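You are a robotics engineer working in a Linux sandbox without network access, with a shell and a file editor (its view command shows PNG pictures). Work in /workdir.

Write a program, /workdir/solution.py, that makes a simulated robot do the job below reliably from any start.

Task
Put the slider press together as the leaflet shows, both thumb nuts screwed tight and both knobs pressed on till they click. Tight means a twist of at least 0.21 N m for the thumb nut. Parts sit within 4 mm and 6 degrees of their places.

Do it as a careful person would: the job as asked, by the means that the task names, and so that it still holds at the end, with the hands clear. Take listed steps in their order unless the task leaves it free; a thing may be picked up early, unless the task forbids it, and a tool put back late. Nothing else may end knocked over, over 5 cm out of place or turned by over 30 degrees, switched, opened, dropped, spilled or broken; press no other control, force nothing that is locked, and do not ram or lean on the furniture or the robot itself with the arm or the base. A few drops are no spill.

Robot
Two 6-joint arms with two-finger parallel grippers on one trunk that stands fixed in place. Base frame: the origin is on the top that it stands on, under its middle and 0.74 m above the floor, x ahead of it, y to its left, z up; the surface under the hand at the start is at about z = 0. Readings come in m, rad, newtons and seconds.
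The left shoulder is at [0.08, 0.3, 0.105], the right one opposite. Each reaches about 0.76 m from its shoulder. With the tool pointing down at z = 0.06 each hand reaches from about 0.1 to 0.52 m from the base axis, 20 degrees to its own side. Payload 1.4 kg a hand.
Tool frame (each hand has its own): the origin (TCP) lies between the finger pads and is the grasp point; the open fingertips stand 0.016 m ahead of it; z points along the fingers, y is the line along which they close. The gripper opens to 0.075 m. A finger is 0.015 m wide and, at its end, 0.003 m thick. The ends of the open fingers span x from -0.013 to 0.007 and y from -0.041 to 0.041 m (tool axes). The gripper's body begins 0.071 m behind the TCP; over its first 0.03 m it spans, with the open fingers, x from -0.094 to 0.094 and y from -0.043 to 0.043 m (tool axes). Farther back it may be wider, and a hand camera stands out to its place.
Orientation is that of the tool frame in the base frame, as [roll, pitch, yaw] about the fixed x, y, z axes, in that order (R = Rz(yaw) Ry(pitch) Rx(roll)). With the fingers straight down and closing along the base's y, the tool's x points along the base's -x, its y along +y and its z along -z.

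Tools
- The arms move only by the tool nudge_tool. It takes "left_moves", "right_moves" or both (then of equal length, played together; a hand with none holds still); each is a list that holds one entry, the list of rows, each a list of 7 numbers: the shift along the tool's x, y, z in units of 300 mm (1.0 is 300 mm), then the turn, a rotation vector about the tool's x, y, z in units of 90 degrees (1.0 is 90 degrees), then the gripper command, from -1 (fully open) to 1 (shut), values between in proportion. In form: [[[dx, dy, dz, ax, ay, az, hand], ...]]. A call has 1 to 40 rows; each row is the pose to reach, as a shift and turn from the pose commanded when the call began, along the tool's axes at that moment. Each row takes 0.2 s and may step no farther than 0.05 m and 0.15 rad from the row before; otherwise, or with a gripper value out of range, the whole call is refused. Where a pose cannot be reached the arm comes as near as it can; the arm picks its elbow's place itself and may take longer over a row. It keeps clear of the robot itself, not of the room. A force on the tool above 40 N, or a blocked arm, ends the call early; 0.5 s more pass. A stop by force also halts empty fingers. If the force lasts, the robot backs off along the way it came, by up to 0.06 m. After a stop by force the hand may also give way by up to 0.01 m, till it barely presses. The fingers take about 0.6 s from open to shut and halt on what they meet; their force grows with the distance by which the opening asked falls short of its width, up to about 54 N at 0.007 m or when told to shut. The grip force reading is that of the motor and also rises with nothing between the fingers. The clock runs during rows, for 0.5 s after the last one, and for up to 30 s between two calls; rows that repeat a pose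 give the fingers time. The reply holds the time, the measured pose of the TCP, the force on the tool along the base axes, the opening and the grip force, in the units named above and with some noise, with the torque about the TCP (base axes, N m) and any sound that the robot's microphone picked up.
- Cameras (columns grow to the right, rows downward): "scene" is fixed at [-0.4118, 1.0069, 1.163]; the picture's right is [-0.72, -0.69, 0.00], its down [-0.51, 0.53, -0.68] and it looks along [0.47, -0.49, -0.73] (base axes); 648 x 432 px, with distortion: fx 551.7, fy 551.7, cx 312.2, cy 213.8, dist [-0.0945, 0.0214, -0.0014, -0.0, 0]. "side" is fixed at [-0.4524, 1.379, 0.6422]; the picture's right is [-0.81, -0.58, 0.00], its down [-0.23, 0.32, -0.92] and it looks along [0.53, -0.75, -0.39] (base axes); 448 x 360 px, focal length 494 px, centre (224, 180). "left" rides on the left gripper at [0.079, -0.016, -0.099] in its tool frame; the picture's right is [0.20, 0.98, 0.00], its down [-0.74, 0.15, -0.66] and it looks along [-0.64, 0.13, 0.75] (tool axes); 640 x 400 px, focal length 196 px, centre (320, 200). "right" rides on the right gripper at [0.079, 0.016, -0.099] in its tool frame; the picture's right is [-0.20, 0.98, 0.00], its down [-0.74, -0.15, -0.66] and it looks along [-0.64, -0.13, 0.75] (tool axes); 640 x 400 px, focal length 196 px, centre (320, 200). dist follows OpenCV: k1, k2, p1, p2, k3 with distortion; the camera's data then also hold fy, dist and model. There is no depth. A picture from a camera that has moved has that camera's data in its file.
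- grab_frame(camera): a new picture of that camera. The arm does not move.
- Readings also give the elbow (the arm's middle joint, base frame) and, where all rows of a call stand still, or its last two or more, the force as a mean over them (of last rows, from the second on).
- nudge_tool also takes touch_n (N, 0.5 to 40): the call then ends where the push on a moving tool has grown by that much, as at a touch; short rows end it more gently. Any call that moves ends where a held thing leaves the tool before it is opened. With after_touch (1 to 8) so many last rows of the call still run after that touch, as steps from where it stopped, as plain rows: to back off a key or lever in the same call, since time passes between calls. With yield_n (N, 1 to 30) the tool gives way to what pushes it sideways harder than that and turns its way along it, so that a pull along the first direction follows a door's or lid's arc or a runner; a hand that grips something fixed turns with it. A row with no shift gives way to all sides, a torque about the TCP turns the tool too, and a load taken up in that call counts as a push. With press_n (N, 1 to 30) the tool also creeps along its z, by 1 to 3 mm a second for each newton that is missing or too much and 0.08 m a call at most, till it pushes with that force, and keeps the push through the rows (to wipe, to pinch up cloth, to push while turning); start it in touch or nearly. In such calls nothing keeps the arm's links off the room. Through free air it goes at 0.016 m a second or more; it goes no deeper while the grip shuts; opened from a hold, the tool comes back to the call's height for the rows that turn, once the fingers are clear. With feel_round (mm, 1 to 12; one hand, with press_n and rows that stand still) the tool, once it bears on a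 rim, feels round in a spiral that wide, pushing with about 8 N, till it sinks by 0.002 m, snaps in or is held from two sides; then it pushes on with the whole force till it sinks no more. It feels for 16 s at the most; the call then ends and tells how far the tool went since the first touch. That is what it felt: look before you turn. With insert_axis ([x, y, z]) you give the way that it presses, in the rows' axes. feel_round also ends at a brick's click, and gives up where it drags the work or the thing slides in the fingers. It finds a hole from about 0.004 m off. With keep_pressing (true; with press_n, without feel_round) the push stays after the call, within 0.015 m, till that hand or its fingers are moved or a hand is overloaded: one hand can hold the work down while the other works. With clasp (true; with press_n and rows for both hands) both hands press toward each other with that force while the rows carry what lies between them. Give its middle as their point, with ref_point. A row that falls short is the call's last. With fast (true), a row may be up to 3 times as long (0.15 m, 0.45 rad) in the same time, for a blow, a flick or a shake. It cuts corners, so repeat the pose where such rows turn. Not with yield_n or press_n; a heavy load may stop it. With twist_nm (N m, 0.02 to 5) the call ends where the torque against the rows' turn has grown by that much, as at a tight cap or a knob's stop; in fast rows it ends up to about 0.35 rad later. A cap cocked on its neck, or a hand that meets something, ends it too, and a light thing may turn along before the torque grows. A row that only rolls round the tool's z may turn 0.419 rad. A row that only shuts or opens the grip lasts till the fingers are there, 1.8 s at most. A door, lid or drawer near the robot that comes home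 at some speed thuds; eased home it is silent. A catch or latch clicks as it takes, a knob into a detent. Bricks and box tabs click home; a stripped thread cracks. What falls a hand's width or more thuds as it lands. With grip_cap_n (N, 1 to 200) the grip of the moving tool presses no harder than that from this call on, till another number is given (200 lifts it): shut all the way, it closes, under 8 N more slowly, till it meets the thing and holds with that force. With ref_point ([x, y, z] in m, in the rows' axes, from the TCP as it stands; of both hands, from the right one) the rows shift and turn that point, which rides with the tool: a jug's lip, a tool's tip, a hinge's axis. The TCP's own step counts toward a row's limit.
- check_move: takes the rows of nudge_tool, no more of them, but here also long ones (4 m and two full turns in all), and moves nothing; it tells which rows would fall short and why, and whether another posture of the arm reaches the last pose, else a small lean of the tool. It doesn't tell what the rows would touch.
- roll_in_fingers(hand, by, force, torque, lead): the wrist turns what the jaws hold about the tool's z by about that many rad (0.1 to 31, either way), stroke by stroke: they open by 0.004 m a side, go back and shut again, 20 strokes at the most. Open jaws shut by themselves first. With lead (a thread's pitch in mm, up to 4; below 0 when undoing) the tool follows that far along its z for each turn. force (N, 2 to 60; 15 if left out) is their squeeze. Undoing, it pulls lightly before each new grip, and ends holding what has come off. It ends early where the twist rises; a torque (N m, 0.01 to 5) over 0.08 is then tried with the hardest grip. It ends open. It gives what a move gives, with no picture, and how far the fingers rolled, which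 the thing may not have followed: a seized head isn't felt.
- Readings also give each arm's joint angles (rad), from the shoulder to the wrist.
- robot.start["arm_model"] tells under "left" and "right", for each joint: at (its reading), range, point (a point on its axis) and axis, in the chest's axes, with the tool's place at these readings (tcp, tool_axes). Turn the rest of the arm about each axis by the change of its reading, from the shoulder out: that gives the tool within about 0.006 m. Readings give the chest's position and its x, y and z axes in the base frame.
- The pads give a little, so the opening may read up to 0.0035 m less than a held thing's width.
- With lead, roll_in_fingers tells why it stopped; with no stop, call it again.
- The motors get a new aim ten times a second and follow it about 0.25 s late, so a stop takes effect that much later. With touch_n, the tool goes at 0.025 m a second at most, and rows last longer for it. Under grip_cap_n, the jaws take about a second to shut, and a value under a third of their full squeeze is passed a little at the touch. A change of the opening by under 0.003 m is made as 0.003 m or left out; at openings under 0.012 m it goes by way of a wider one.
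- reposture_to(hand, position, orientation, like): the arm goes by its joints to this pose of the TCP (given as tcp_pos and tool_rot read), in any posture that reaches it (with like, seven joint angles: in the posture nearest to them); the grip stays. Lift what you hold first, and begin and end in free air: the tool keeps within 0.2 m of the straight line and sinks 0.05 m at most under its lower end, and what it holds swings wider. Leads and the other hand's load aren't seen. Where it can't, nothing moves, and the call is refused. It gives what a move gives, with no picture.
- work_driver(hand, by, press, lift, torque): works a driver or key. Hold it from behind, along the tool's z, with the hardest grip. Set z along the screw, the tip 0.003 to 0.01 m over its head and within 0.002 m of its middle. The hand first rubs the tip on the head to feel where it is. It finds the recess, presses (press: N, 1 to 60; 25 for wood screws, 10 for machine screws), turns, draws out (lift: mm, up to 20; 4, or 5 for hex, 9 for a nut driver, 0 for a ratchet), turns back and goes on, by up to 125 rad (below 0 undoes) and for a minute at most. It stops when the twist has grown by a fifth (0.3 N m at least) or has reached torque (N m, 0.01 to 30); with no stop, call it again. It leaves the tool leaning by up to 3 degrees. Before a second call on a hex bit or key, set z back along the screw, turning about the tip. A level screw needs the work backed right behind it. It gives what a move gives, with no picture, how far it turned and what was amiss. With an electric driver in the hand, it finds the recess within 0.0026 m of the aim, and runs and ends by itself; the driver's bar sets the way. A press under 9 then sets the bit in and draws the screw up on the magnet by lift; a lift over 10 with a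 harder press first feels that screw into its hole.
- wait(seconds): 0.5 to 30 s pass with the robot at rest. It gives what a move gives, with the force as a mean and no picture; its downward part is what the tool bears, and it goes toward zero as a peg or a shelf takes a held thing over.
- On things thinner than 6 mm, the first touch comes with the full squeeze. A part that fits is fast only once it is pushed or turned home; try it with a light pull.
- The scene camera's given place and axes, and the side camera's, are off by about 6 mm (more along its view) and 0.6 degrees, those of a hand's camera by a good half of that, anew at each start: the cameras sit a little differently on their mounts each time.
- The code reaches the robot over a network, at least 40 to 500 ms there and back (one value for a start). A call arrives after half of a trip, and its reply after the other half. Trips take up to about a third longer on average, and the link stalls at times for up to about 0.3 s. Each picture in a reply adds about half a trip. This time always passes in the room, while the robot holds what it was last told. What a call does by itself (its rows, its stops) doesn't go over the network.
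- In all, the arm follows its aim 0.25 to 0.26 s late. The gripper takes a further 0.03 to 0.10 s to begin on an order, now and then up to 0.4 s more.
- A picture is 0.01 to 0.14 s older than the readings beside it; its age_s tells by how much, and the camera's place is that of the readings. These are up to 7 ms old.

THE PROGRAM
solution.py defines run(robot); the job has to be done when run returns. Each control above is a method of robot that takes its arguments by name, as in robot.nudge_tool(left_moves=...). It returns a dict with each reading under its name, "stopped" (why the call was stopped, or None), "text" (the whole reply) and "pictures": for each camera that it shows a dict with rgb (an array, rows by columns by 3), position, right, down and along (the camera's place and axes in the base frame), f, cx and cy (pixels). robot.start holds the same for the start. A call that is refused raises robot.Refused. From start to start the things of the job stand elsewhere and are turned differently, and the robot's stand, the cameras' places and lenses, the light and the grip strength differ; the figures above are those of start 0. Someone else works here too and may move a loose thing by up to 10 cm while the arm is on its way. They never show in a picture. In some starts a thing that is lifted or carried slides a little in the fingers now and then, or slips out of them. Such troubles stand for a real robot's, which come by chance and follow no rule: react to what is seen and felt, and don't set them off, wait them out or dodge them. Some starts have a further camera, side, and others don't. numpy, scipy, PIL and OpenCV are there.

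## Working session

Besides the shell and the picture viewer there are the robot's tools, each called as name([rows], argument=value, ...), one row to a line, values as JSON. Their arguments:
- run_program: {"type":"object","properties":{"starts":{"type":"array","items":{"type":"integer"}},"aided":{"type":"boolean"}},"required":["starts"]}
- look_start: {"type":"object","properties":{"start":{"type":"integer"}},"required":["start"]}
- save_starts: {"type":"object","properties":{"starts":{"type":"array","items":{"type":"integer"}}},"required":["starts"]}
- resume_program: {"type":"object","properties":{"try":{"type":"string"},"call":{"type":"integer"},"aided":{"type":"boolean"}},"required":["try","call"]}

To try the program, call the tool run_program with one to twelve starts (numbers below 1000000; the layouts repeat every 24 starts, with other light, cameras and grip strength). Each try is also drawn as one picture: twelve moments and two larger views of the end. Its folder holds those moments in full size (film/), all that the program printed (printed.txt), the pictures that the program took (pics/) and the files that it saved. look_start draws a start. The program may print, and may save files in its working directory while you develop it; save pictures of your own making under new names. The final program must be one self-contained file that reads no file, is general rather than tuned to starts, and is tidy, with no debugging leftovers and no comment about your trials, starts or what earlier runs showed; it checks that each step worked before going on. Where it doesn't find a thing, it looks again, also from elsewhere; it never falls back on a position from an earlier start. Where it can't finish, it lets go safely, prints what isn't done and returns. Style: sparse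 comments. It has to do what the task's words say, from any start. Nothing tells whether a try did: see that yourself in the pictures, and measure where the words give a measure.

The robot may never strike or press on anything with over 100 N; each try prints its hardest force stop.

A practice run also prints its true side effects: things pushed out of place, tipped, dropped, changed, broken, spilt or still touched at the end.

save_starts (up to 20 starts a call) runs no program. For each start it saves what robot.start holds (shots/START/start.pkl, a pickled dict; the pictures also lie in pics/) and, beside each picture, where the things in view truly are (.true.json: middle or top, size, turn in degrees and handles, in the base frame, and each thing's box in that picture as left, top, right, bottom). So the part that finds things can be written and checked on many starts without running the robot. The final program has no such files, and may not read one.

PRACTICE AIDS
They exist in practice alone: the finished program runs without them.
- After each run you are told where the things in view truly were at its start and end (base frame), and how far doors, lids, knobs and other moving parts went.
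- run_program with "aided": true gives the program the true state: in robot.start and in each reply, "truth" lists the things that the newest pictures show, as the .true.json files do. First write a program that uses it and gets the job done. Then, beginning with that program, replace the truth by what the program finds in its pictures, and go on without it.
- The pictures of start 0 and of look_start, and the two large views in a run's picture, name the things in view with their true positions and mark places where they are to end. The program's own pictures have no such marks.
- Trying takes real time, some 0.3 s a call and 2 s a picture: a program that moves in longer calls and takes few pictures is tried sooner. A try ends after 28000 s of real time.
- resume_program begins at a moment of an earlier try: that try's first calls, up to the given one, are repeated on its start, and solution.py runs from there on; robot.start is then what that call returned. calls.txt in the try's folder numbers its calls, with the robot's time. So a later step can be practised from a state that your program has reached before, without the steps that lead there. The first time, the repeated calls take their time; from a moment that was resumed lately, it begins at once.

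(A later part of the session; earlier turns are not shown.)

```bash
cd /workdir; cat src/d_calib.py src/e_parts.py
```

```text
# ---------------------------------------------------------------- calibration

BASE_HALF, BASE_BOTTOM, BASE_TOP, ROUNDING = (.0648, .1297), .003, .019, .003
PAD_Y, PAD_RADIUS, PAD_TOP = .042, .0258, .025
BOARD_HALF, BOARD_TOP = .1375, .008
PICTURE_SPREAD = np.r_[[.0005] * 3, [.002] * 3]
# Straight stretches of a finger's outline: both ends (mm), the outward side and the points to use.
FINGER_EDGES = [((6.6, 3.3, 11), (6.5, 5.9, -3), (0, 1, 0), 4), ((6.9, 7.8, -14.1), (6.9, 19.6, -42.1), (0, 1, 0), 8),
                ((-10.4, -.1, 8.1), (-38.7, 1.4, -24.6), (-.3, -1, .3), 10), ((7.3, .3, 13), (7.3, 1.4, 13), (.5, 0, 1), 1)]


def seat_camera(arm, views):
    """Finds from the open fingers' outline where the camera sits on the hand."""
    lines = [(np.array(a) + np.subtract(b, a) * (k + .5) / n, np.subtract(b, a), out)
             for a, b, out, n in FINGER_EDGES for k in range(n)]
    points, tangents, outward = np.array(lines).swapaxes(0, 1)
    for reach in (16, 10, 5, 3, 2, 2):
        rows = []
        for view in views:
            own = view.from_tool()
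            own.free = np.full_like(own.free, 255)
            for side in (-1, 1):
                X = on_finger(points / 1000, side, view.width)
                m = across(X, tangents * [1, side, 1], outward * [1, side, 1], own.eye)
                uv, n, strength, _ = own.find_edges(X, m, reach, 'black')
                r, g = own.misfit(X, uv, n)
                rows.append((np.c_[g, r] / np.hypot(max(.3, reach / 4), r)[:, None])[strength > 15])
        J = np.vstack(rows + [np.eye(3, 4) / .005])
        arm.camera_seat = shifted(arm.camera_seat, np.linalg.lstsq(J[:, :3], J[:, 3], rcond=None)[0])
    for view in views:
        view.update()
        view.mask_hand()


class Landmark:
    """The press base or a board: x, y, yaw and how far it is from being square."""

    def __init__(self, colour, x, y, yaw):
        self.colour, self.state = colour, np.array([x, y, yaw, 0.])

    @property
    def T(self):
        return pose(about(2, self.state[2]), [*self.state[:2], 0])

    @property
    def half(self):
        return np.array(BASE_HALF) if self.colour == 'red' else BOARD_HALF + self.state[3] * np.array([1, -1])

    def outlines(self, eye):
        if self.colour == 'blue':
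            return [(*slab_outline(self.half, 0, BOARD_TOP, ROUNDING, eye, .015), True)]
        pads = [(*circle_outline([0, y, PAD_TOP], PAD_RADIUS, eye), False) for y in (-PAD_Y, PAD_Y)]
        return [(*slab_outline(BASE_HALF, BASE_BOTTOM, BASE_TOP, ROUNDING, eye, .008), True)] + pads

    def match(self, view, reach):
        T, found = self.T, []
        for X, m, inside in self.outlines(apply(inv(T), view.eye)):
            uv, n, strength, _ = view.find_edges(apply(T, X), m @ T[:3, :3].T, reach, self.colour, inside)
            good = (strength > 8) & (norm(apply(T, X) - view.eye, axis=1) < .7)
            found.append((X[good], uv[good], n[good]))
        return [np.vstack(part) for part in zip(*found)]

    def misfit(self, view, X, uv, n):
        """Edge distances with their derivatives by the camera's pose and by the own state."""
        T = self.T
        W = apply(T, X)
        r, g = view.misfit(W, uv, n)
        own = by_motion(g, W, T[:3, 3])[:, [0, 1, 5]]
        stretch = np.sum(g @ T[:3, :3] * X * [1, -1, 0], 1) / BOARD_HALF * (self.colour == 'blue')
        return r, -by_motion(g, W, view.eye), np.c_[own, stretch]


class TableGrid:
    def __init__(self, step):
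        self.step = step
        self.xy = np.stack(np.meshgrid(np.arange(-.1, .8, step), np.arange(-.9, 1., step), indexing='ij'), -1)

    def at(self, z):
        return np.concatenate([self.xy, np.full(self.xy.shape[:2] + (1,), z)], -1)


def vote(views, X, colour):
    """How much the views that see each of a grid of points show that colour there."""
    total, weight = 0, 0
    for view in views:
        uv = view.project(X)
        w = sample(view.free, uv) * ramp(norm(X - view.eye, axis=-1), .65, .3)
        total, weight = total + w * sample(view.map(colour), uv), weight + w
    return np.float32(total / np.maximum(weight, .3))


def find_rectangles(grid, votes, half, count, border=.03):
    """The likeliest places (x, y, yaw) of a rectangle among the votes."""
    k = np.arange(-int(.22 / grid.step), int(.22 / grid.step) + 1) * grid.step
    offsets = np.stack(np.meshgrid(k, k, indexing='ij'), -1)
    yaws, scores, found = deg(np.arange(-90, 90, 4)), [], []
    for yaw in yaws:
        beyond = (np.abs(offsets @ about(2, yaw)[:2, :2]) - half).max(-1)
        inner, band = beyond < 0, (beyond > 0) & (beyond < border)
        scores.append(cv2.filter2D(votes, -1, np.float32(inner / inner.sum() - .7 * band / band.sum()),
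                                   borderType=cv2.BORDER_CONSTANT))
    scores = np.array(scores)
    for _ in range(count):
        a, i, j = np.unravel_index(scores.argmax(), scores.shape)
        if scores[a, i, j] > .25:
            found.append((*grid.xy[i, j], yaws[a]))
        scores[:, norm(grid.xy - grid.xy[i, j], axis=-1) < 1.8 * min(half)] = 0
    return found


def find_landmarks(views):
    grid = TableGrid(.008)
    kinds = ('red', BASE_HALF, BASE_TOP, 1), ('blue', [BOARD_HALF] * 2, BOARD_TOP, 2)
    return [Landmark(colour, *place) for colour, half, z, count in kinds
            for place in find_rectangles(grid, vote(views, grid.at(z), colour), half, count)]


def calibrate(arms, marks, views, reaches):
    """Fits both arms' errors and the landmarks' places to the edges in all views."""
    n = len(SPREAD)
    size = 2 * n + 4 * len(marks)
    for reach in reaches:
        matches = [[mark.match(view, reach) for mark in marks] for view in views]
        noise = max(.4, reach / 5)
        for _ in range(3):
            H = np.diag(np.r_[SPREAD, SPREAD, [.05, .05, .2, .003] * len(marks)] ** -2.)
            b = -H @ np.r_[arms[0].error, arms[1].error, np.zeros(size - 2 * n)]
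            own = []
            for view, found in zip(views, matches):
                rows, first = [], n * arms.index(view.arm)
                for k, (mark, edges) in enumerate(zip(marks, found)):
                    r, by_camera, by_mark = mark.misfit(view, *edges)
                    J = np.zeros((len(r), size + 7))
                    J[:, first:first + n] = by_camera @ view.by_error
                    J[:, 2 * n + 4 * k:2 * n + 4 * k + 4] = by_mark
                    J[:, size:] = np.c_[by_camera, -r]
                    rows.append(J / (2 * np.hypot(noise, r))[:, None])
                J = np.vstack(rows)
                M = J.T @ J
                M[size:-1, size:-1] += np.diag(PICTURE_SPREAD ** -2.)
                M[size:-1, -1] -= view.deviation / PICTURE_SPREAD ** 2
                S = np.linalg.solve(M[size:-1, size:-1], M[size:-1])
                M = M[:size] - M[:size, size:-1] @ S
                H, b = H + M[:, :size], b + M[:, -1]
                own.append(S)
            x = np.linalg.solve(H, b)
            for k, arm in enumerate(arms):
                arm.error += x[k * n:(k + 1) * n]
            for k, mark in enumerate(marks):
                step = x[2 * n + 4 * k:2 * n + 4 * k + 4]
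                mark.state += step
                for found in matches:
                    found[k][0] *= 1 + step[3] * np.array([1, -1, 0]) / BOARD_HALF
            for view, S in zip(views, own):
                view.deviation += S[:, -1] - S[:, :size] @ x
                view.update()
    return matches


# ---------------------------------------------------------------- parts
# A part's origin is the middle of its underside when it stands as the leaflet shows it.

class Round:
    """A turned part: its section as (radius, height) in mm, up the outside and down the bore."""

    def __init__(self, name, colour, outside, bore=()):
        self.name, self.colour = name, colour
        self.outside = np.array(outside) / 1000
        self.section = np.vstack([self.outside, np.array(bore or [(0, outside[-1][1]), (0, outside[0][1])]) / 1000])
        self.radius, self.height = self.outside.max(0)
        a = np.arange(16) * np.pi / 8
        self.hull = np.vstack([np.c_[r * np.cos(a), r * np.sin(a), z + 0 * a] for p, q in zip(self.outside, self.outside[1:])
                               for r, z in np.linspace(p, q, 2 + int(norm(q - p) / .02))])
        self.hull = np.unique(self.hull, axis=0)
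        z = np.linspace(self.outside[0, 1], self.height, 60)
        self.bulk = UP * np.average(z, weights=np.interp(z, *self.outside.T[::-1]) ** 3)
        self.outlines = {}

    def rests(self):
        """The tilts at which it can lie on a flat top."""
        rim = np.vstack([self.outside, self.outside * [-1, 1]])
        rim = rim[cv2.convexHull(np.float32(rim), returnPoints=False).ravel()]
        return sorted(abs(np.arctan2(q[1] - p[1], q[0] - p[0])) for p, q in zip(rim, np.roll(rim, -1, 0))
                      if p[0] + q[0] >= 0 and norm(q - p) > (.015 if self.height > .1 else .004))

    def distance(self, X):
        r, z = np.hypot(X[..., 0], X[..., 1]), X[..., 2]
        return np.min([corner_distance(r - max(r0, r1), np.abs(z - (z0 + z1) / 2) - (z1 - z0) / 2)
                       for (r0, z0), (r1, z1) in zip(self.outside, self.outside[1:]) if z1 > z0], 0)

    def top(self, X):
        r = np.hypot(X[..., 0], X[..., 1])[..., None]
        over = (r >= self.section[-1, 0]) & (r < self.outside[:, 0])
        return np.where(over, self.outside[:, 1], -np.inf).max(-1)

    def hides(self, X, eye):
        d = eye - X
        dz = np.where(np.abs(d[:, 2]) < 1e-7, 1e-7, d[:, 2])
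        (r0, z0), (r1, z1) = self.section.T[..., None], np.roll(self.section, -1, 0).T[..., None]
        ends = np.stack([z0 - X[:, 2] - 1e-7, z1 - X[:, 2] + 1e-7]) / dz
        # Along each ray, within each band of the section: the squared radius less that of the band's cone.
        slope = (r1 - r0) / (ends[1] - ends[0])
        first = r0 - slope * ends[0]
        a, b, c = np.sum(d[:, :2] ** 2, 1), np.sum(X[:, :2] * d[:, :2], 1), np.sum(X[:, :2] ** 2, 1)
        t0, t1 = np.clip(ends.min(0), 0, 1), np.clip(ends.max(0), 0, 1)
        t = np.stack([t0, t1, np.clip((slope * first - b) / (a - slope ** 2 + 1e-15), t0, t1)])
        beyond = a * t * t + 2 * b * t + c - (first + slope * t) ** 2
        return np.any((t1 > t0) & (beyond.min(0) < 0) & (beyond.max(0) > 0), 0)

    def outline(self, eye):
        key = round(np.log(norm(eye)) / .1), round(np.arctan2(np.hypot(*eye[:2]), eye[2]) / .035)
        if key not in self.outlines:
            away, polar = np.exp(key[0] * .1), key[1] * .035 + 1e-3
            self.outlines[key] = self.trace(away * np.array([np.sin(polar), 0, np.cos(polar)]), max(.002, away / 70))
        R = about(2, np.arctan2(eye[1], eye[0]))
        return [X @ R.T for X in self.outlines[key]]

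    def trace(self, eye, step):
        along = unit(np.roll(self.section, -1, 0) - self.section)
        faces = along[:, ::-1] * [1, -1]
        corners = unit(faces + np.roll(faces, 1, 0))
        pieces = []
        for (r, z), (out, up) in zip(self.section, corners):
            if r > 0:
                X, m = circle_outline([0, 0, z], r, eye, int(np.clip(6.3 * r / step, 8, 40)))
                pieces.append((X, m, X * [1, 1, 0] * out / r + up * UP))
        for p, q, (out, up) in zip(self.outside, self.outside[1:], faces):
            turn = (p[0] * out - up * (eye[2] - p[1])) / (out * np.hypot(*eye[:2]) + 1e-9)
            if abs(turn) < .9 and norm(q - p) > .003:
                r, z = np.linspace(p, q, 3 + int(norm(q - p) / step / 1.5))[1:-1].T[..., None]
                for a in np.arctan2(eye[1], eye[0]) + np.arccos(turn) * np.array([-1, 1]):
                    radial = np.array([np.cos(a), np.sin(a), 0])
                    pieces.append((r * radial + z * UP, *[out * radial + up * UP + 0 * z] * 2))
        X, m, lift = (np.vstack(p) for p in zip(*pieces))
        seen = ~self.hides(X + 1e-4 * lift, eye)
        return X[seen], m[seen]


class Block:
    def __init__(self, name, half, height, colour=None, holes=(), rounding=ROUNDING):
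        self.name, self.half, self.height, self.colour, self.holes = name, np.array(half), height, colour, holes
        self.radius, self.rounding, self.bulk = norm(half), rounding, height / 2 * UP
        steps = [np.linspace(-h, h, 2 + int(h / .008)) for h in half]
        self.hull = np.stack(np.meshgrid(*steps, [0, height]), -1).reshape(-1, 3)

    def rests(self):
        return [0.]

    def distance(self, X):
        flat = corner_distance(np.abs(X[..., 0]) - self.half[0], np.abs(X[..., 1]) - self.half[1])
        for y, r in self.holes:
            flat = np.maximum(flat, r - np.hypot(X[..., 0], X[..., 1] - y))
        return corner_distance(flat, np.abs(X[..., 2] - self.height / 2) - self.height / 2)

    def top(self, X):
        return np.where(np.all(np.abs(X[..., :2]) < self.half - .002, -1), self.height, -np.inf)

    def hides(self, X, eye):
        d = eye - X
        ends = (np.array([[*-self.half, 0], [*self.half, self.height]])[:, None] - X) / np.where(d == 0, 1e-9, d)
        return np.maximum(ends.min(0).max(1), 0) < np.minimum(ends.max(0).min(1), 1)

    def outline(self, eye):
        if eye[2] < self.height / 2:
            X, m = self.outline(eye * [1, 1, -1] + self.height * UP)
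            return X * [1, 1, -1] + self.height * UP, m * [1, 1, -1]
        step = max(.002, norm(eye) / 70)
        pieces = [slab_outline(self.half, 0, self.height, self.rounding, eye, 1.5 * step)]
        for y, r in self.holes:
            X, m = circle_outline([0, y, self.height], r, eye, int(np.clip(6.3 * r / step, 10, 24)))
            pieces.append((X, -m))
        return tuple(np.vstack(p) for p in zip(*pieces))


def corner_distance(a, b):
    return np.hypot(np.maximum(a, 0), np.maximum(b, 0)) + np.minimum(np.maximum(a, b), 0)


POST_Y, POST_SHOULDER, POST_TOP = .106, .103, .129
DISC = Round('disc', 'white', [(25.5, 0), (25.5, 12)])
RING = Round('ring', None, [(29.85, 0), (29.85, 42)], [(27.35, 42), (27.35, 0)])
PLUNGER = Round('plunger', 'white', [(25.7, 0), (25.7, 12.4), (5.95, 12.4), (5.95, 104.4), (4.4, 106.3)])
NUT = Round('thumb nut', None, [(7.7, 0), (7.7, 5.2), (15, 5.2), (15, 15.1)], [(4.2, 15.1), (4.2, 0)])
BUSH = Round('bush', 'yellow', [(8, 0), (9.8, 1.6), (9.8, 12.2), (13.6, 12.2), (13.6, 22)], [(7.1, 22), (7.1, 0)])
KNOB = Round('knob', 'black', [(8.9, 0), (11.8, 2.5), (11.8, 17.2), (16.6, 20.1), (16.6, 29.9), (13.95, 34)],
             [(0, 34), (0, 14), (6.5, 14), (6.5, 0)])
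BRIDGE = Block('bridge', (.018, .124), .012, 'red',
               [(-POST_Y, .0047), (-PAD_Y, .0102), (PAD_Y, .0102), (POST_Y, .0047)], .001)
POST = Round('post', None, [(8, 19), (8, 103), (3.9, 103), (3.9, 127.5), (2.9, 129)])
PAD = Round('pad', None, [(25.7, 19), (25.7, 25), (3, 25), (3, 29)])
KIT = [DISC, DISC, RING, RING, PLUNGER, PLUNGER, BRIDGE, NUT, NUT, BUSH, BUSH, KNOB, KNOB]


class Thing:
    def __init__(self, shape, T):
        self.shape, self.T = shape, T
        self.size = np.hypot(shape.radius, shape.height / 2)
        self.fitted, self.likeness = False, 1.

    @property
    def axis(self):
        return self.T[:3, 2]

    @property
    def stands(self):
        """Whether it is known well and stands on an end."""
        return self.likeness > .8 and abs(self.axis[2]) > .999

    @property
    def middle(self):
        return apply(self.T, [0, 0, self.shape.height / 2])

    @property
    def centre(self):
        return apply(self.T, self.shape.bulk)

    @property
    def bounds(self):
        X = apply(self.T, self.shape.hull)
        return X.min(0) - .002, X.max(0) + .002

    def distance(self, X):
        return self.shape.distance(apply(inv(self.T), X))

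    def may_hide(self, other, eye):
        return capsule_distance(self.middle, eye, other.middle) < self.size + other.size

    def hides(self, X, eye):
        back = inv(self.T)
        return self.shape.hides(apply(back, X + .0008 * unit(eye - X)), apply(back, eye))
```

```bash
cd /workdir; cat src/f_world.py src/g_motion.py src/h_fit.py
```

```text
# ---------------------------------------------------------------- collisions

WALL_X, BENCH_FRONT, BENCH_HALF, REACH = .77, -.06, .63, .67
MAST = Thing(Round('mast', None, [(55, 0), (55, 800)]), np.eye(4))
PLATE = Block('base plate', BASE_HALF, BASE_TOP - BASE_BOTTOM)
LEAFLET, LEAFLET_SLOPE = Block('leaflet', (.162, .21), .1), deg(55.3)


class World:
    """Everything that the arms must keep clear of."""

    def __init__(self):
        self.arms, self.heard = [], ''
        self.base, self.fixed, self.press, self.boards, self.parts = None, [MAST], [], [], []

    @property
    def things(self):
        return self.fixed + self.boards + self.press + self.parts

    @property
    def assembly(self):
        return self.press + [part for part in self.parts if part.fitted]

    def loose(self, shape=None):
        return [part for part in self.parts if not part.fitted and shape in (None, part.shape)]

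    def set_base(self, T):
        for thing in self.assembly:
            thing.T = T @ inv(self.base) @ thing.T
        self.base = T
        self.press = [Thing(PLATE, shifted(T, BASE_BOTTOM * UP))] + [
            Thing(shape, T @ pose(p=[0, side * y, 0])) for shape, y in ((POST, POST_Y), (PAD, PAD_Y)) for side in (-1, 1)]

    def missing(self):
        shapes = list(KIT)
        for part in self.parts:
            shapes.remove(part.shape)
        return shapes

    def gaps(self, X, radii=0., ignore=(), reach=.05):
        """Distances of balls from the room and the things in it; exact up to reach."""
        radii = np.broadcast_to(radii, X.shape[:-1])
        gap = np.minimum(X[..., 2], WALL_X - X[..., 0]) - radii
        x, y, z = (np.ascontiguousarray(c) for c in np.moveaxis(X, -1, 0))
        for thing in self.things:
            if thing not in ignore:
                (x0, y0, _), (x1, y1, z1) = thing.bounds
                near = np.maximum(np.maximum(np.maximum(x0 - x, x - x1), np.maximum(y0 - y, y - y1)), z - z1) < radii + reach
                if near.any():
                    gap[near] = np.minimum(gap[near], thing.distance(X[near]) - radii[near])
        return gap

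    def floor(self, X):
        """The height of what a loose part would lie on at these places."""
        height = np.zeros(X.shape[:-1])
        for thing in self.boards + self.assembly:
            near = np.hypot(*np.moveaxis(X[..., :2] - thing.T[:2, 3], -1, 0)) < thing.shape.radius
            if near.any():
                height[near] = np.maximum(height[near], thing.T[2, 3] + thing.shape.top(apply(inv(thing.T), X[near])))
        return height

    def level(self, places, radius):
        return np.ptp(self.floor(places[..., None, :] + circle_outline(0, radius, UP)[0]), axis=-1) == 0

    def on_bench(self, X, margin=0.):
        reached = np.min([norm(X - arm.foot[:3, 3], axis=-1) for arm in self.arms], 0) < REACH
        return reached & (X[..., 0] > BENCH_FRONT + margin) & (np.abs(X[..., 1] - self.base[1, 3]) < BENCH_HALF - margin)

    def lay(self, shape, R, places):
        """The poses of a shape, turned by R, let down with its bulk over each place."""
        hull = (shape.hull - shape.bulk) @ R.T
        hull = hull[hull[:, 2] < hull[:, 2].min() + BASE_TOP]
        places = np.atleast_2d(places) * [1, 1, 0]
        heights = (self.floor(places[:, None] + hull) - hull[:, 2]).max(1)
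        return pose(R, places + heights[:, None] * UP - R @ shape.bulk)


def capsule_distance(X, a, b):
    d = b - a
    t = np.clip(np.sum((X - a) * d, -1, keepdims=True) / np.sum(d * d, -1, keepdims=True), 0, 1)
    return norm(X - a - t * d, axis=-1)


class Body(Kinematics):
    """An arm's shape, and ways through the room for it."""

    def __init__(self, start, name, world):
        super().__init__(start, name)
        self.world = world
        self.held, self.in_hand = None, None
        self.parked = np.array([self.side * 1.3, -.1, 1.55, 1., 0, 0])
        world.arms.append(self)

    def skeleton(self, j):
        T, points, _ = chain(self.true_joints(j))
        return self.true_foot() @ T, apply(self.true_foot(), points)

    def clearance(self, j, width, ignore=(), load=None, reach=.05):
        """The least gap between the arm, with the load's points (tool frame), and anything else."""
        T, P = self.skeleton(np.atleast_2d(j))
        hand = self.hand_balls(width)
        if load is not None:
            hand = np.vstack([hand, np.c_[load, np.zeros(len(load))]])
        s = np.linspace(1, 0, 6, endpoint=False)[:, None]
        links = [P[:, None, k] * (1 - s) + P[:, None, k + 1] * s for k in (2, 1)]
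        X = np.concatenate([apply(T, hand[:, :3])] + links, 1)
        radii = np.r_[hand[:, 3], [.048] * 12]
        gap = self.world.gaps(X, radii, (*ignore, self.held), reach)
        n = len(hand)
        for k, thickness in ((0, .055), (1, .042)):
            own = capsule_distance(X[:, :n], P[:, None, k], P[:, None, k + 1]) - thickness - radii[:n]
            gap[:, :n] = np.minimum(gap[:, :n], own)
        gap = gap.min(1)
        for other in self.world.arms:
            if other is not self:
                U, Q = other.skeleton(other.parked)
                Q = np.vstack([Q[:5], apply(U, [[0, 0, -.09], [0, 0, 0]])])
                big = radii > .015
                for a, b, thickness in zip(Q, Q[1:], (.06, .05, .05, .05, .1, .1)):
                    gap = np.minimum(gap, (capsule_distance(X[:, big], a, b) - radii[big]).min(1) - thickness)
        return gap

    def load(self):
        return None if self.held is None else apply(self.in_hand, self.held.shape.hull)

    def between(self, a, b, step):
        """Joint rows from a to b in which no part of the hand goes much farther than step."""
        probe = chain(a + (b - a) * np.linspace(0, 1, 9)[:, None])[0]
        turns = np.arccos(np.clip((np.sum(probe[1:, :3, :3] * probe[:-1, :3, :3], (1, 2)) - 1) / 2, -1, 1))
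        length = 8 * np.maximum(norm(np.diff(probe[:, :3, 3], axis=0), axis=1), .36 * turns).max()
        return a + (b - a) * np.linspace(0, 1, 2 + int(length / step))[1:, None]

    def route(self, start, goal, width, ignore=(), margin=.025):
        """Joint waypoints to the goal that keep the margin, or near both ends what gap these leave."""
        load, rng = self.load(), np.random.default_rng(0)
        ends = np.array([start, goal])
        end_gaps, end_poses = self.clearance(ends, width, ignore, load), self.tool_pose(ends)
        marks = np.array([[0, 0, 0], [.085, 0, -.1], [-.09, 0, -.07]])

        def free(j):
            away = norm(apply(self.tool_pose(j), marks)[:, None] - apply(end_poses, marks), axis=-1).max(-1)
            needed = np.minimum(margin, (end_gaps - .002 + .1 * np.maximum(away - .02, 0)).min(1))
            return self.clearance(j, width, ignore, load, margin) > needed

        nodes, known = ends, {}
        for spread in (0, .25, .5, .9):
            if spread:
                lifted = [self.joints(shifted(T, z * UP)) for T in end_poses for z in (.03, .07, .12)]
                mix = rng.choice([0, 0, .3, .5, .7, 1, 1], 80)[:, None]
                extra = start + (goal - start) * mix + spread * (rng.normal(size=(80, 6)) * [.4, .4, .5, .5, .4, 1]
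                                                                 - [0, .6, .4, 0, 0, 0])
                extra = np.vstack([lifted, extra])
                extra = extra[self.spare(extra) > .02]
                nodes = np.vstack([nodes, extra[free(extra)][:30]]) if len(extra) else nodes
            cost = norm((nodes[:, None] - nodes) * [2, 2, 1.5, 1, 1, .5], axis=-1) + .1
            for _ in range(150):
                for (a, b), good in known.items():
                    if not good:
                        cost[a, b] = cost[b, a] = 0
                length, before = dijkstra(cost, indices=0, return_predecessors=True)
                if np.isinf(length[1]):
                    break
                way = [1]
                while way[0]:
                    way.insert(0, before[way[0]])
                for a, b in zip(way, way[1:]):
                    if (a, b) not in known:
                        known[a, b] = free(self.between(nodes[a], nodes[b], .018)).all()
                    if not known[a, b]:
                        break
                else:
                    return nodes[way[1:]]
        if margin > .01:
            return self.route(start, goal, width, ignore, .008)
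        raise Trouble(f'no free way for the {self.name} arm')


# ---------------------------------------------------------------- motion

SHAKE = np.array([.009, .011, -.012, .012, .012, .013])
STIFFNESS = np.array([80., 80, 80, 10, 10, 10])


class Arm(Body):
    def __init__(self, robot, name, world):
        super().__init__(robot.start, name, world)
        self.robot = robot
        self.aim = self.j.copy()
        self.opening, self.held_width = OPEN, 0.
        self.reply = robot.start

    @property
    def T(self):
        return self.tool_pose(self.j, self.swung)

    def take(self, reply):
        self.reply = reply
        for arm in self.world.arms:
            arm.read(reply)
        self.world.heard += str(reply.get('heard') or '')
        if self.held is not None:
            self.held.T = self.T @ self.in_hand
            if 'left the tool' in (reply.get('stopped') or '') or self.width < self.held_width - .006:
                part, self.held, self.aim = self.held, None, self.j.copy()
                raise Lost(part, 'slipped out of the fingers')

    def play(self, path, opening=None, **options):
        """Runs joint rows; gives the reason if they were cut short."""
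        path = np.vstack([self.between(a, b, .045) for a, b in zip([self.aim, *path], path)])
        self.opening = self.opening if opening is None else opening
        hand = float(np.clip(1 - 2 * self.opening / OPEN, -1, 1))
        while len(path):
            rows = []
            for D in inv(chain(self.aim)[0]) @ chain(path[:40])[0]:
                turn = rotvec(D[:3, :3])
                rows.append([*(D[:3, 3] / .3).tolist(), *(turn / (np.pi / 2)).tolist(), hand])
                if norm(turn) > 2:
                    break
            try:
                self.take(self.robot.nudge_tool(**{self.name + '_moves': [rows]}, **options))
            except self.robot.Refused as refusal:
                raise Trouble(f'a move was refused: {refusal}') from refusal
            self.aim, path = path[len(rows) - 1].copy(), path[len(rows):]
            cut = self.reply['stopped'] or next((key for key in self.reply if 'out of reach' in key), None)
            if cut:
                self.aim = self.j.copy()
                return cut

    def travel(self, goal, opening=None, ignore=()):
        """Goes to the joint readings goal along a free way."""
        opening = self.opening if opening is None else opening
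        width = self.width if self.held else max(opening, self.width)
        way = [self.aim, *self.route(self.j, goal, width, ignore)]
        step = .03 if self.held else .04
        cut = self.play(np.vstack([self.between(a, b, step) for a, b in zip(way, way[1:])]), opening)
        if cut:
            raise Trouble(f'the {self.name} arm stopped on its way: {cut}')

    def settle(self, goal, within, size=1.):
        """Works the joints free of their friction with a dying shake about the goal."""
        for attempt in range(3):
            centre = goal if attempt == 0 else self.aim + .7 * (goal - self.j)
            self.play([centre + size * SHAKE * (1 - k / 12) * (-1) ** k for k in range(13)])
            miss = motion(self.tool_pose(goal), self.tool_pose(self.j))
            if norm(miss[:3] * [1, 1, .7]) < within:
                break
        self.aim = goal.copy()

    def glide(self, goal, step=.008):
        """A short straight move that is known to be free."""
        cut = self.play(self.between(self.aim, goal, step))
        if cut:
            raise Trouble(f'the {self.name} hand was stopped: {cut}')

    def reach(self, T):
        j = self.joints(T)
        if self.spare(j) < 0:
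            raise Trouble(f'the {self.name} arm does not reach there')
        return j

    def line(self, shift, step=.01):
        """Joint rows that shift the tool in a straight line."""
        T = self.tool_pose(self.aim)
        s = np.linspace(0, 1, 2 + int(norm(shift) / step))[1:, None]
        path = self.joints(shifted(T, s * shift))
        return path[np.cumprod(self.spare(path) > -.001) > 0]

    def lift(self, height, step=.01):
        """Goes up by height, backing along the fingers where it cannot go straight."""
        top = self.tool_pose(self.aim)[2, 3] + height
        for slant in (0, 1):
            T = self.tool_pose(self.aim)
            way = unit(UP - 3 * slant * T[:3, 2])
            path = self.line(way * (top - T[2, 3]) / way[2], step) if top > T[2, 3] + .002 else []
            if len(path) and (not slant or self.clearance(path, self.width, load=self.load()).min() > .002):
                self.play(path)

    def outlook(self, T, width):
        """Joints for a pose that stands back from T, above the loose parts, and overlooks its grasp point."""
        for lean in (0, .2, .4):
            for back in (.11, .07, .15):
                outward = unit((T[:3, 3] - self.foot[:3, 3]) * [1, 1, 0])
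                U = pose(rot(lean * np.cross(outward, UP)) @ T[:3, :3], T[:3, 3]) @ pose(p=-back * UP)
                U[2, 3] = max(U[2, 3], SAFE_HEIGHT)
                j, ahead = self.joints(U), apply(inv(U), T[:3, 3])
                if -.03 < ahead[0] < .055 and self.spare(j) > .03 and self.clearance(j, width, load=self.load())[0] > .012:
                    return j

    def lower(self, goal, top, bottom):
        """Goes down through the joints goal(height), wiggling a little so that nothing sticks."""
        heights = np.linspace(top, bottom, 2 + int(abs(top - bottom) / .001))
        return self.play([goal(z) + .5 * SHAKE * (-1) ** k for k, z in enumerate(heights)] + [goal(bottom)])

    def bear_down(self, j, force):
        """Pushes the held part straight down from the joints j, aiming each soft joint beyond them by its share."""
        T, points, axes = chain(j)
        aim = j - force * jacobian(points, axes, apply(T, self.in_hand[:3, 3]))[2] / STIFFNESS
        return self.play([*self.between(self.aim, aim, .003), aim, aim])

    def set_grip(self, opening):
        self.play([self.aim] * 2, opening)

    def release(self, gap):
        self.held = None
        self.set_grip(min(self.width + gap, OPEN))

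    def look(self):
        return View(self, self.robot.grab_frame(camera=self.name)['pictures'][self.name])


# ---------------------------------------------------------------- measuring parts

def find_outline(thing, view, reach, others=()):
    """The thing's outline points (own frame) with their edges in the picture, and how many could be seen."""
    X, m = thing.shape.outline(apply(inv(thing.T), view.eye))
    W = apply(thing.T, X)
    uv, n, strength, seen = view.find_edges(W, m @ thing.T[:3, :3].T, reach)
    for other in others:
        if other is not thing and other.may_hide(thing, view.eye):
            seen &= ~other.hides(W, view.eye)
    good = seen & (strength > 5)
    return X[good], uv[good], n[good], strength[good], seen.sum()


def fit(things, views, expected, spread, reaches, others=()):
    """Moves things as one body until their outlines lie on the edges in the views.

    expected is a frame on that body, whose place is known to spread along and about its own axes.
    Gives the frame's new pose.
    """
    frame = expected
    prior = np.kron(np.eye(2), expected[:3, :3].T) / np.array(spread)[:, None]
    for reach in reaches:
        found = [(thing, view, find_outline(thing, view, reach, others)) for thing in things for view in views]
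        for _ in range(3):
            rows = [np.c_[prior, prior @ motion(expected, frame)]]
            for thing, view, (X, uv, n, strength, _) in found:
                W = apply(thing.T, X)
                r, g = view.misfit(W, uv, n)
                noise = max(.4, reach / 4)
                weight = np.sqrt(np.minimum(strength / 20, 1)) / (2 * noise * (1 + (r / noise / 2) ** 2))
                rows.append(np.c_[by_motion(g, W, frame[:3, 3]), r] * weight[:, None])
            J = np.vstack(rows)
            step = moved(frame, -np.linalg.lstsq(J[:, :6], J[:, 6], rcond=None)[0]) @ inv(frame)
            frame = step @ frame
            for thing in things:
                thing.T = step @ thing.T
    return frame


def agreement(thing, views, others=()):
    """The share of the thing's visible outline that lies on edges."""
    hits, total = 0, 0
    for view in views:
        X, uv, n, strength, seen = find_outline(thing, view, 2, others)
        r = view.misfit(apply(thing.T, X), uv, n)[0]
        hits, total = hits + np.sum(np.exp(-(r / .9) ** 2) * ramp(strength, 3, 12)), total + seen
    return hits / max(total, 20)
```

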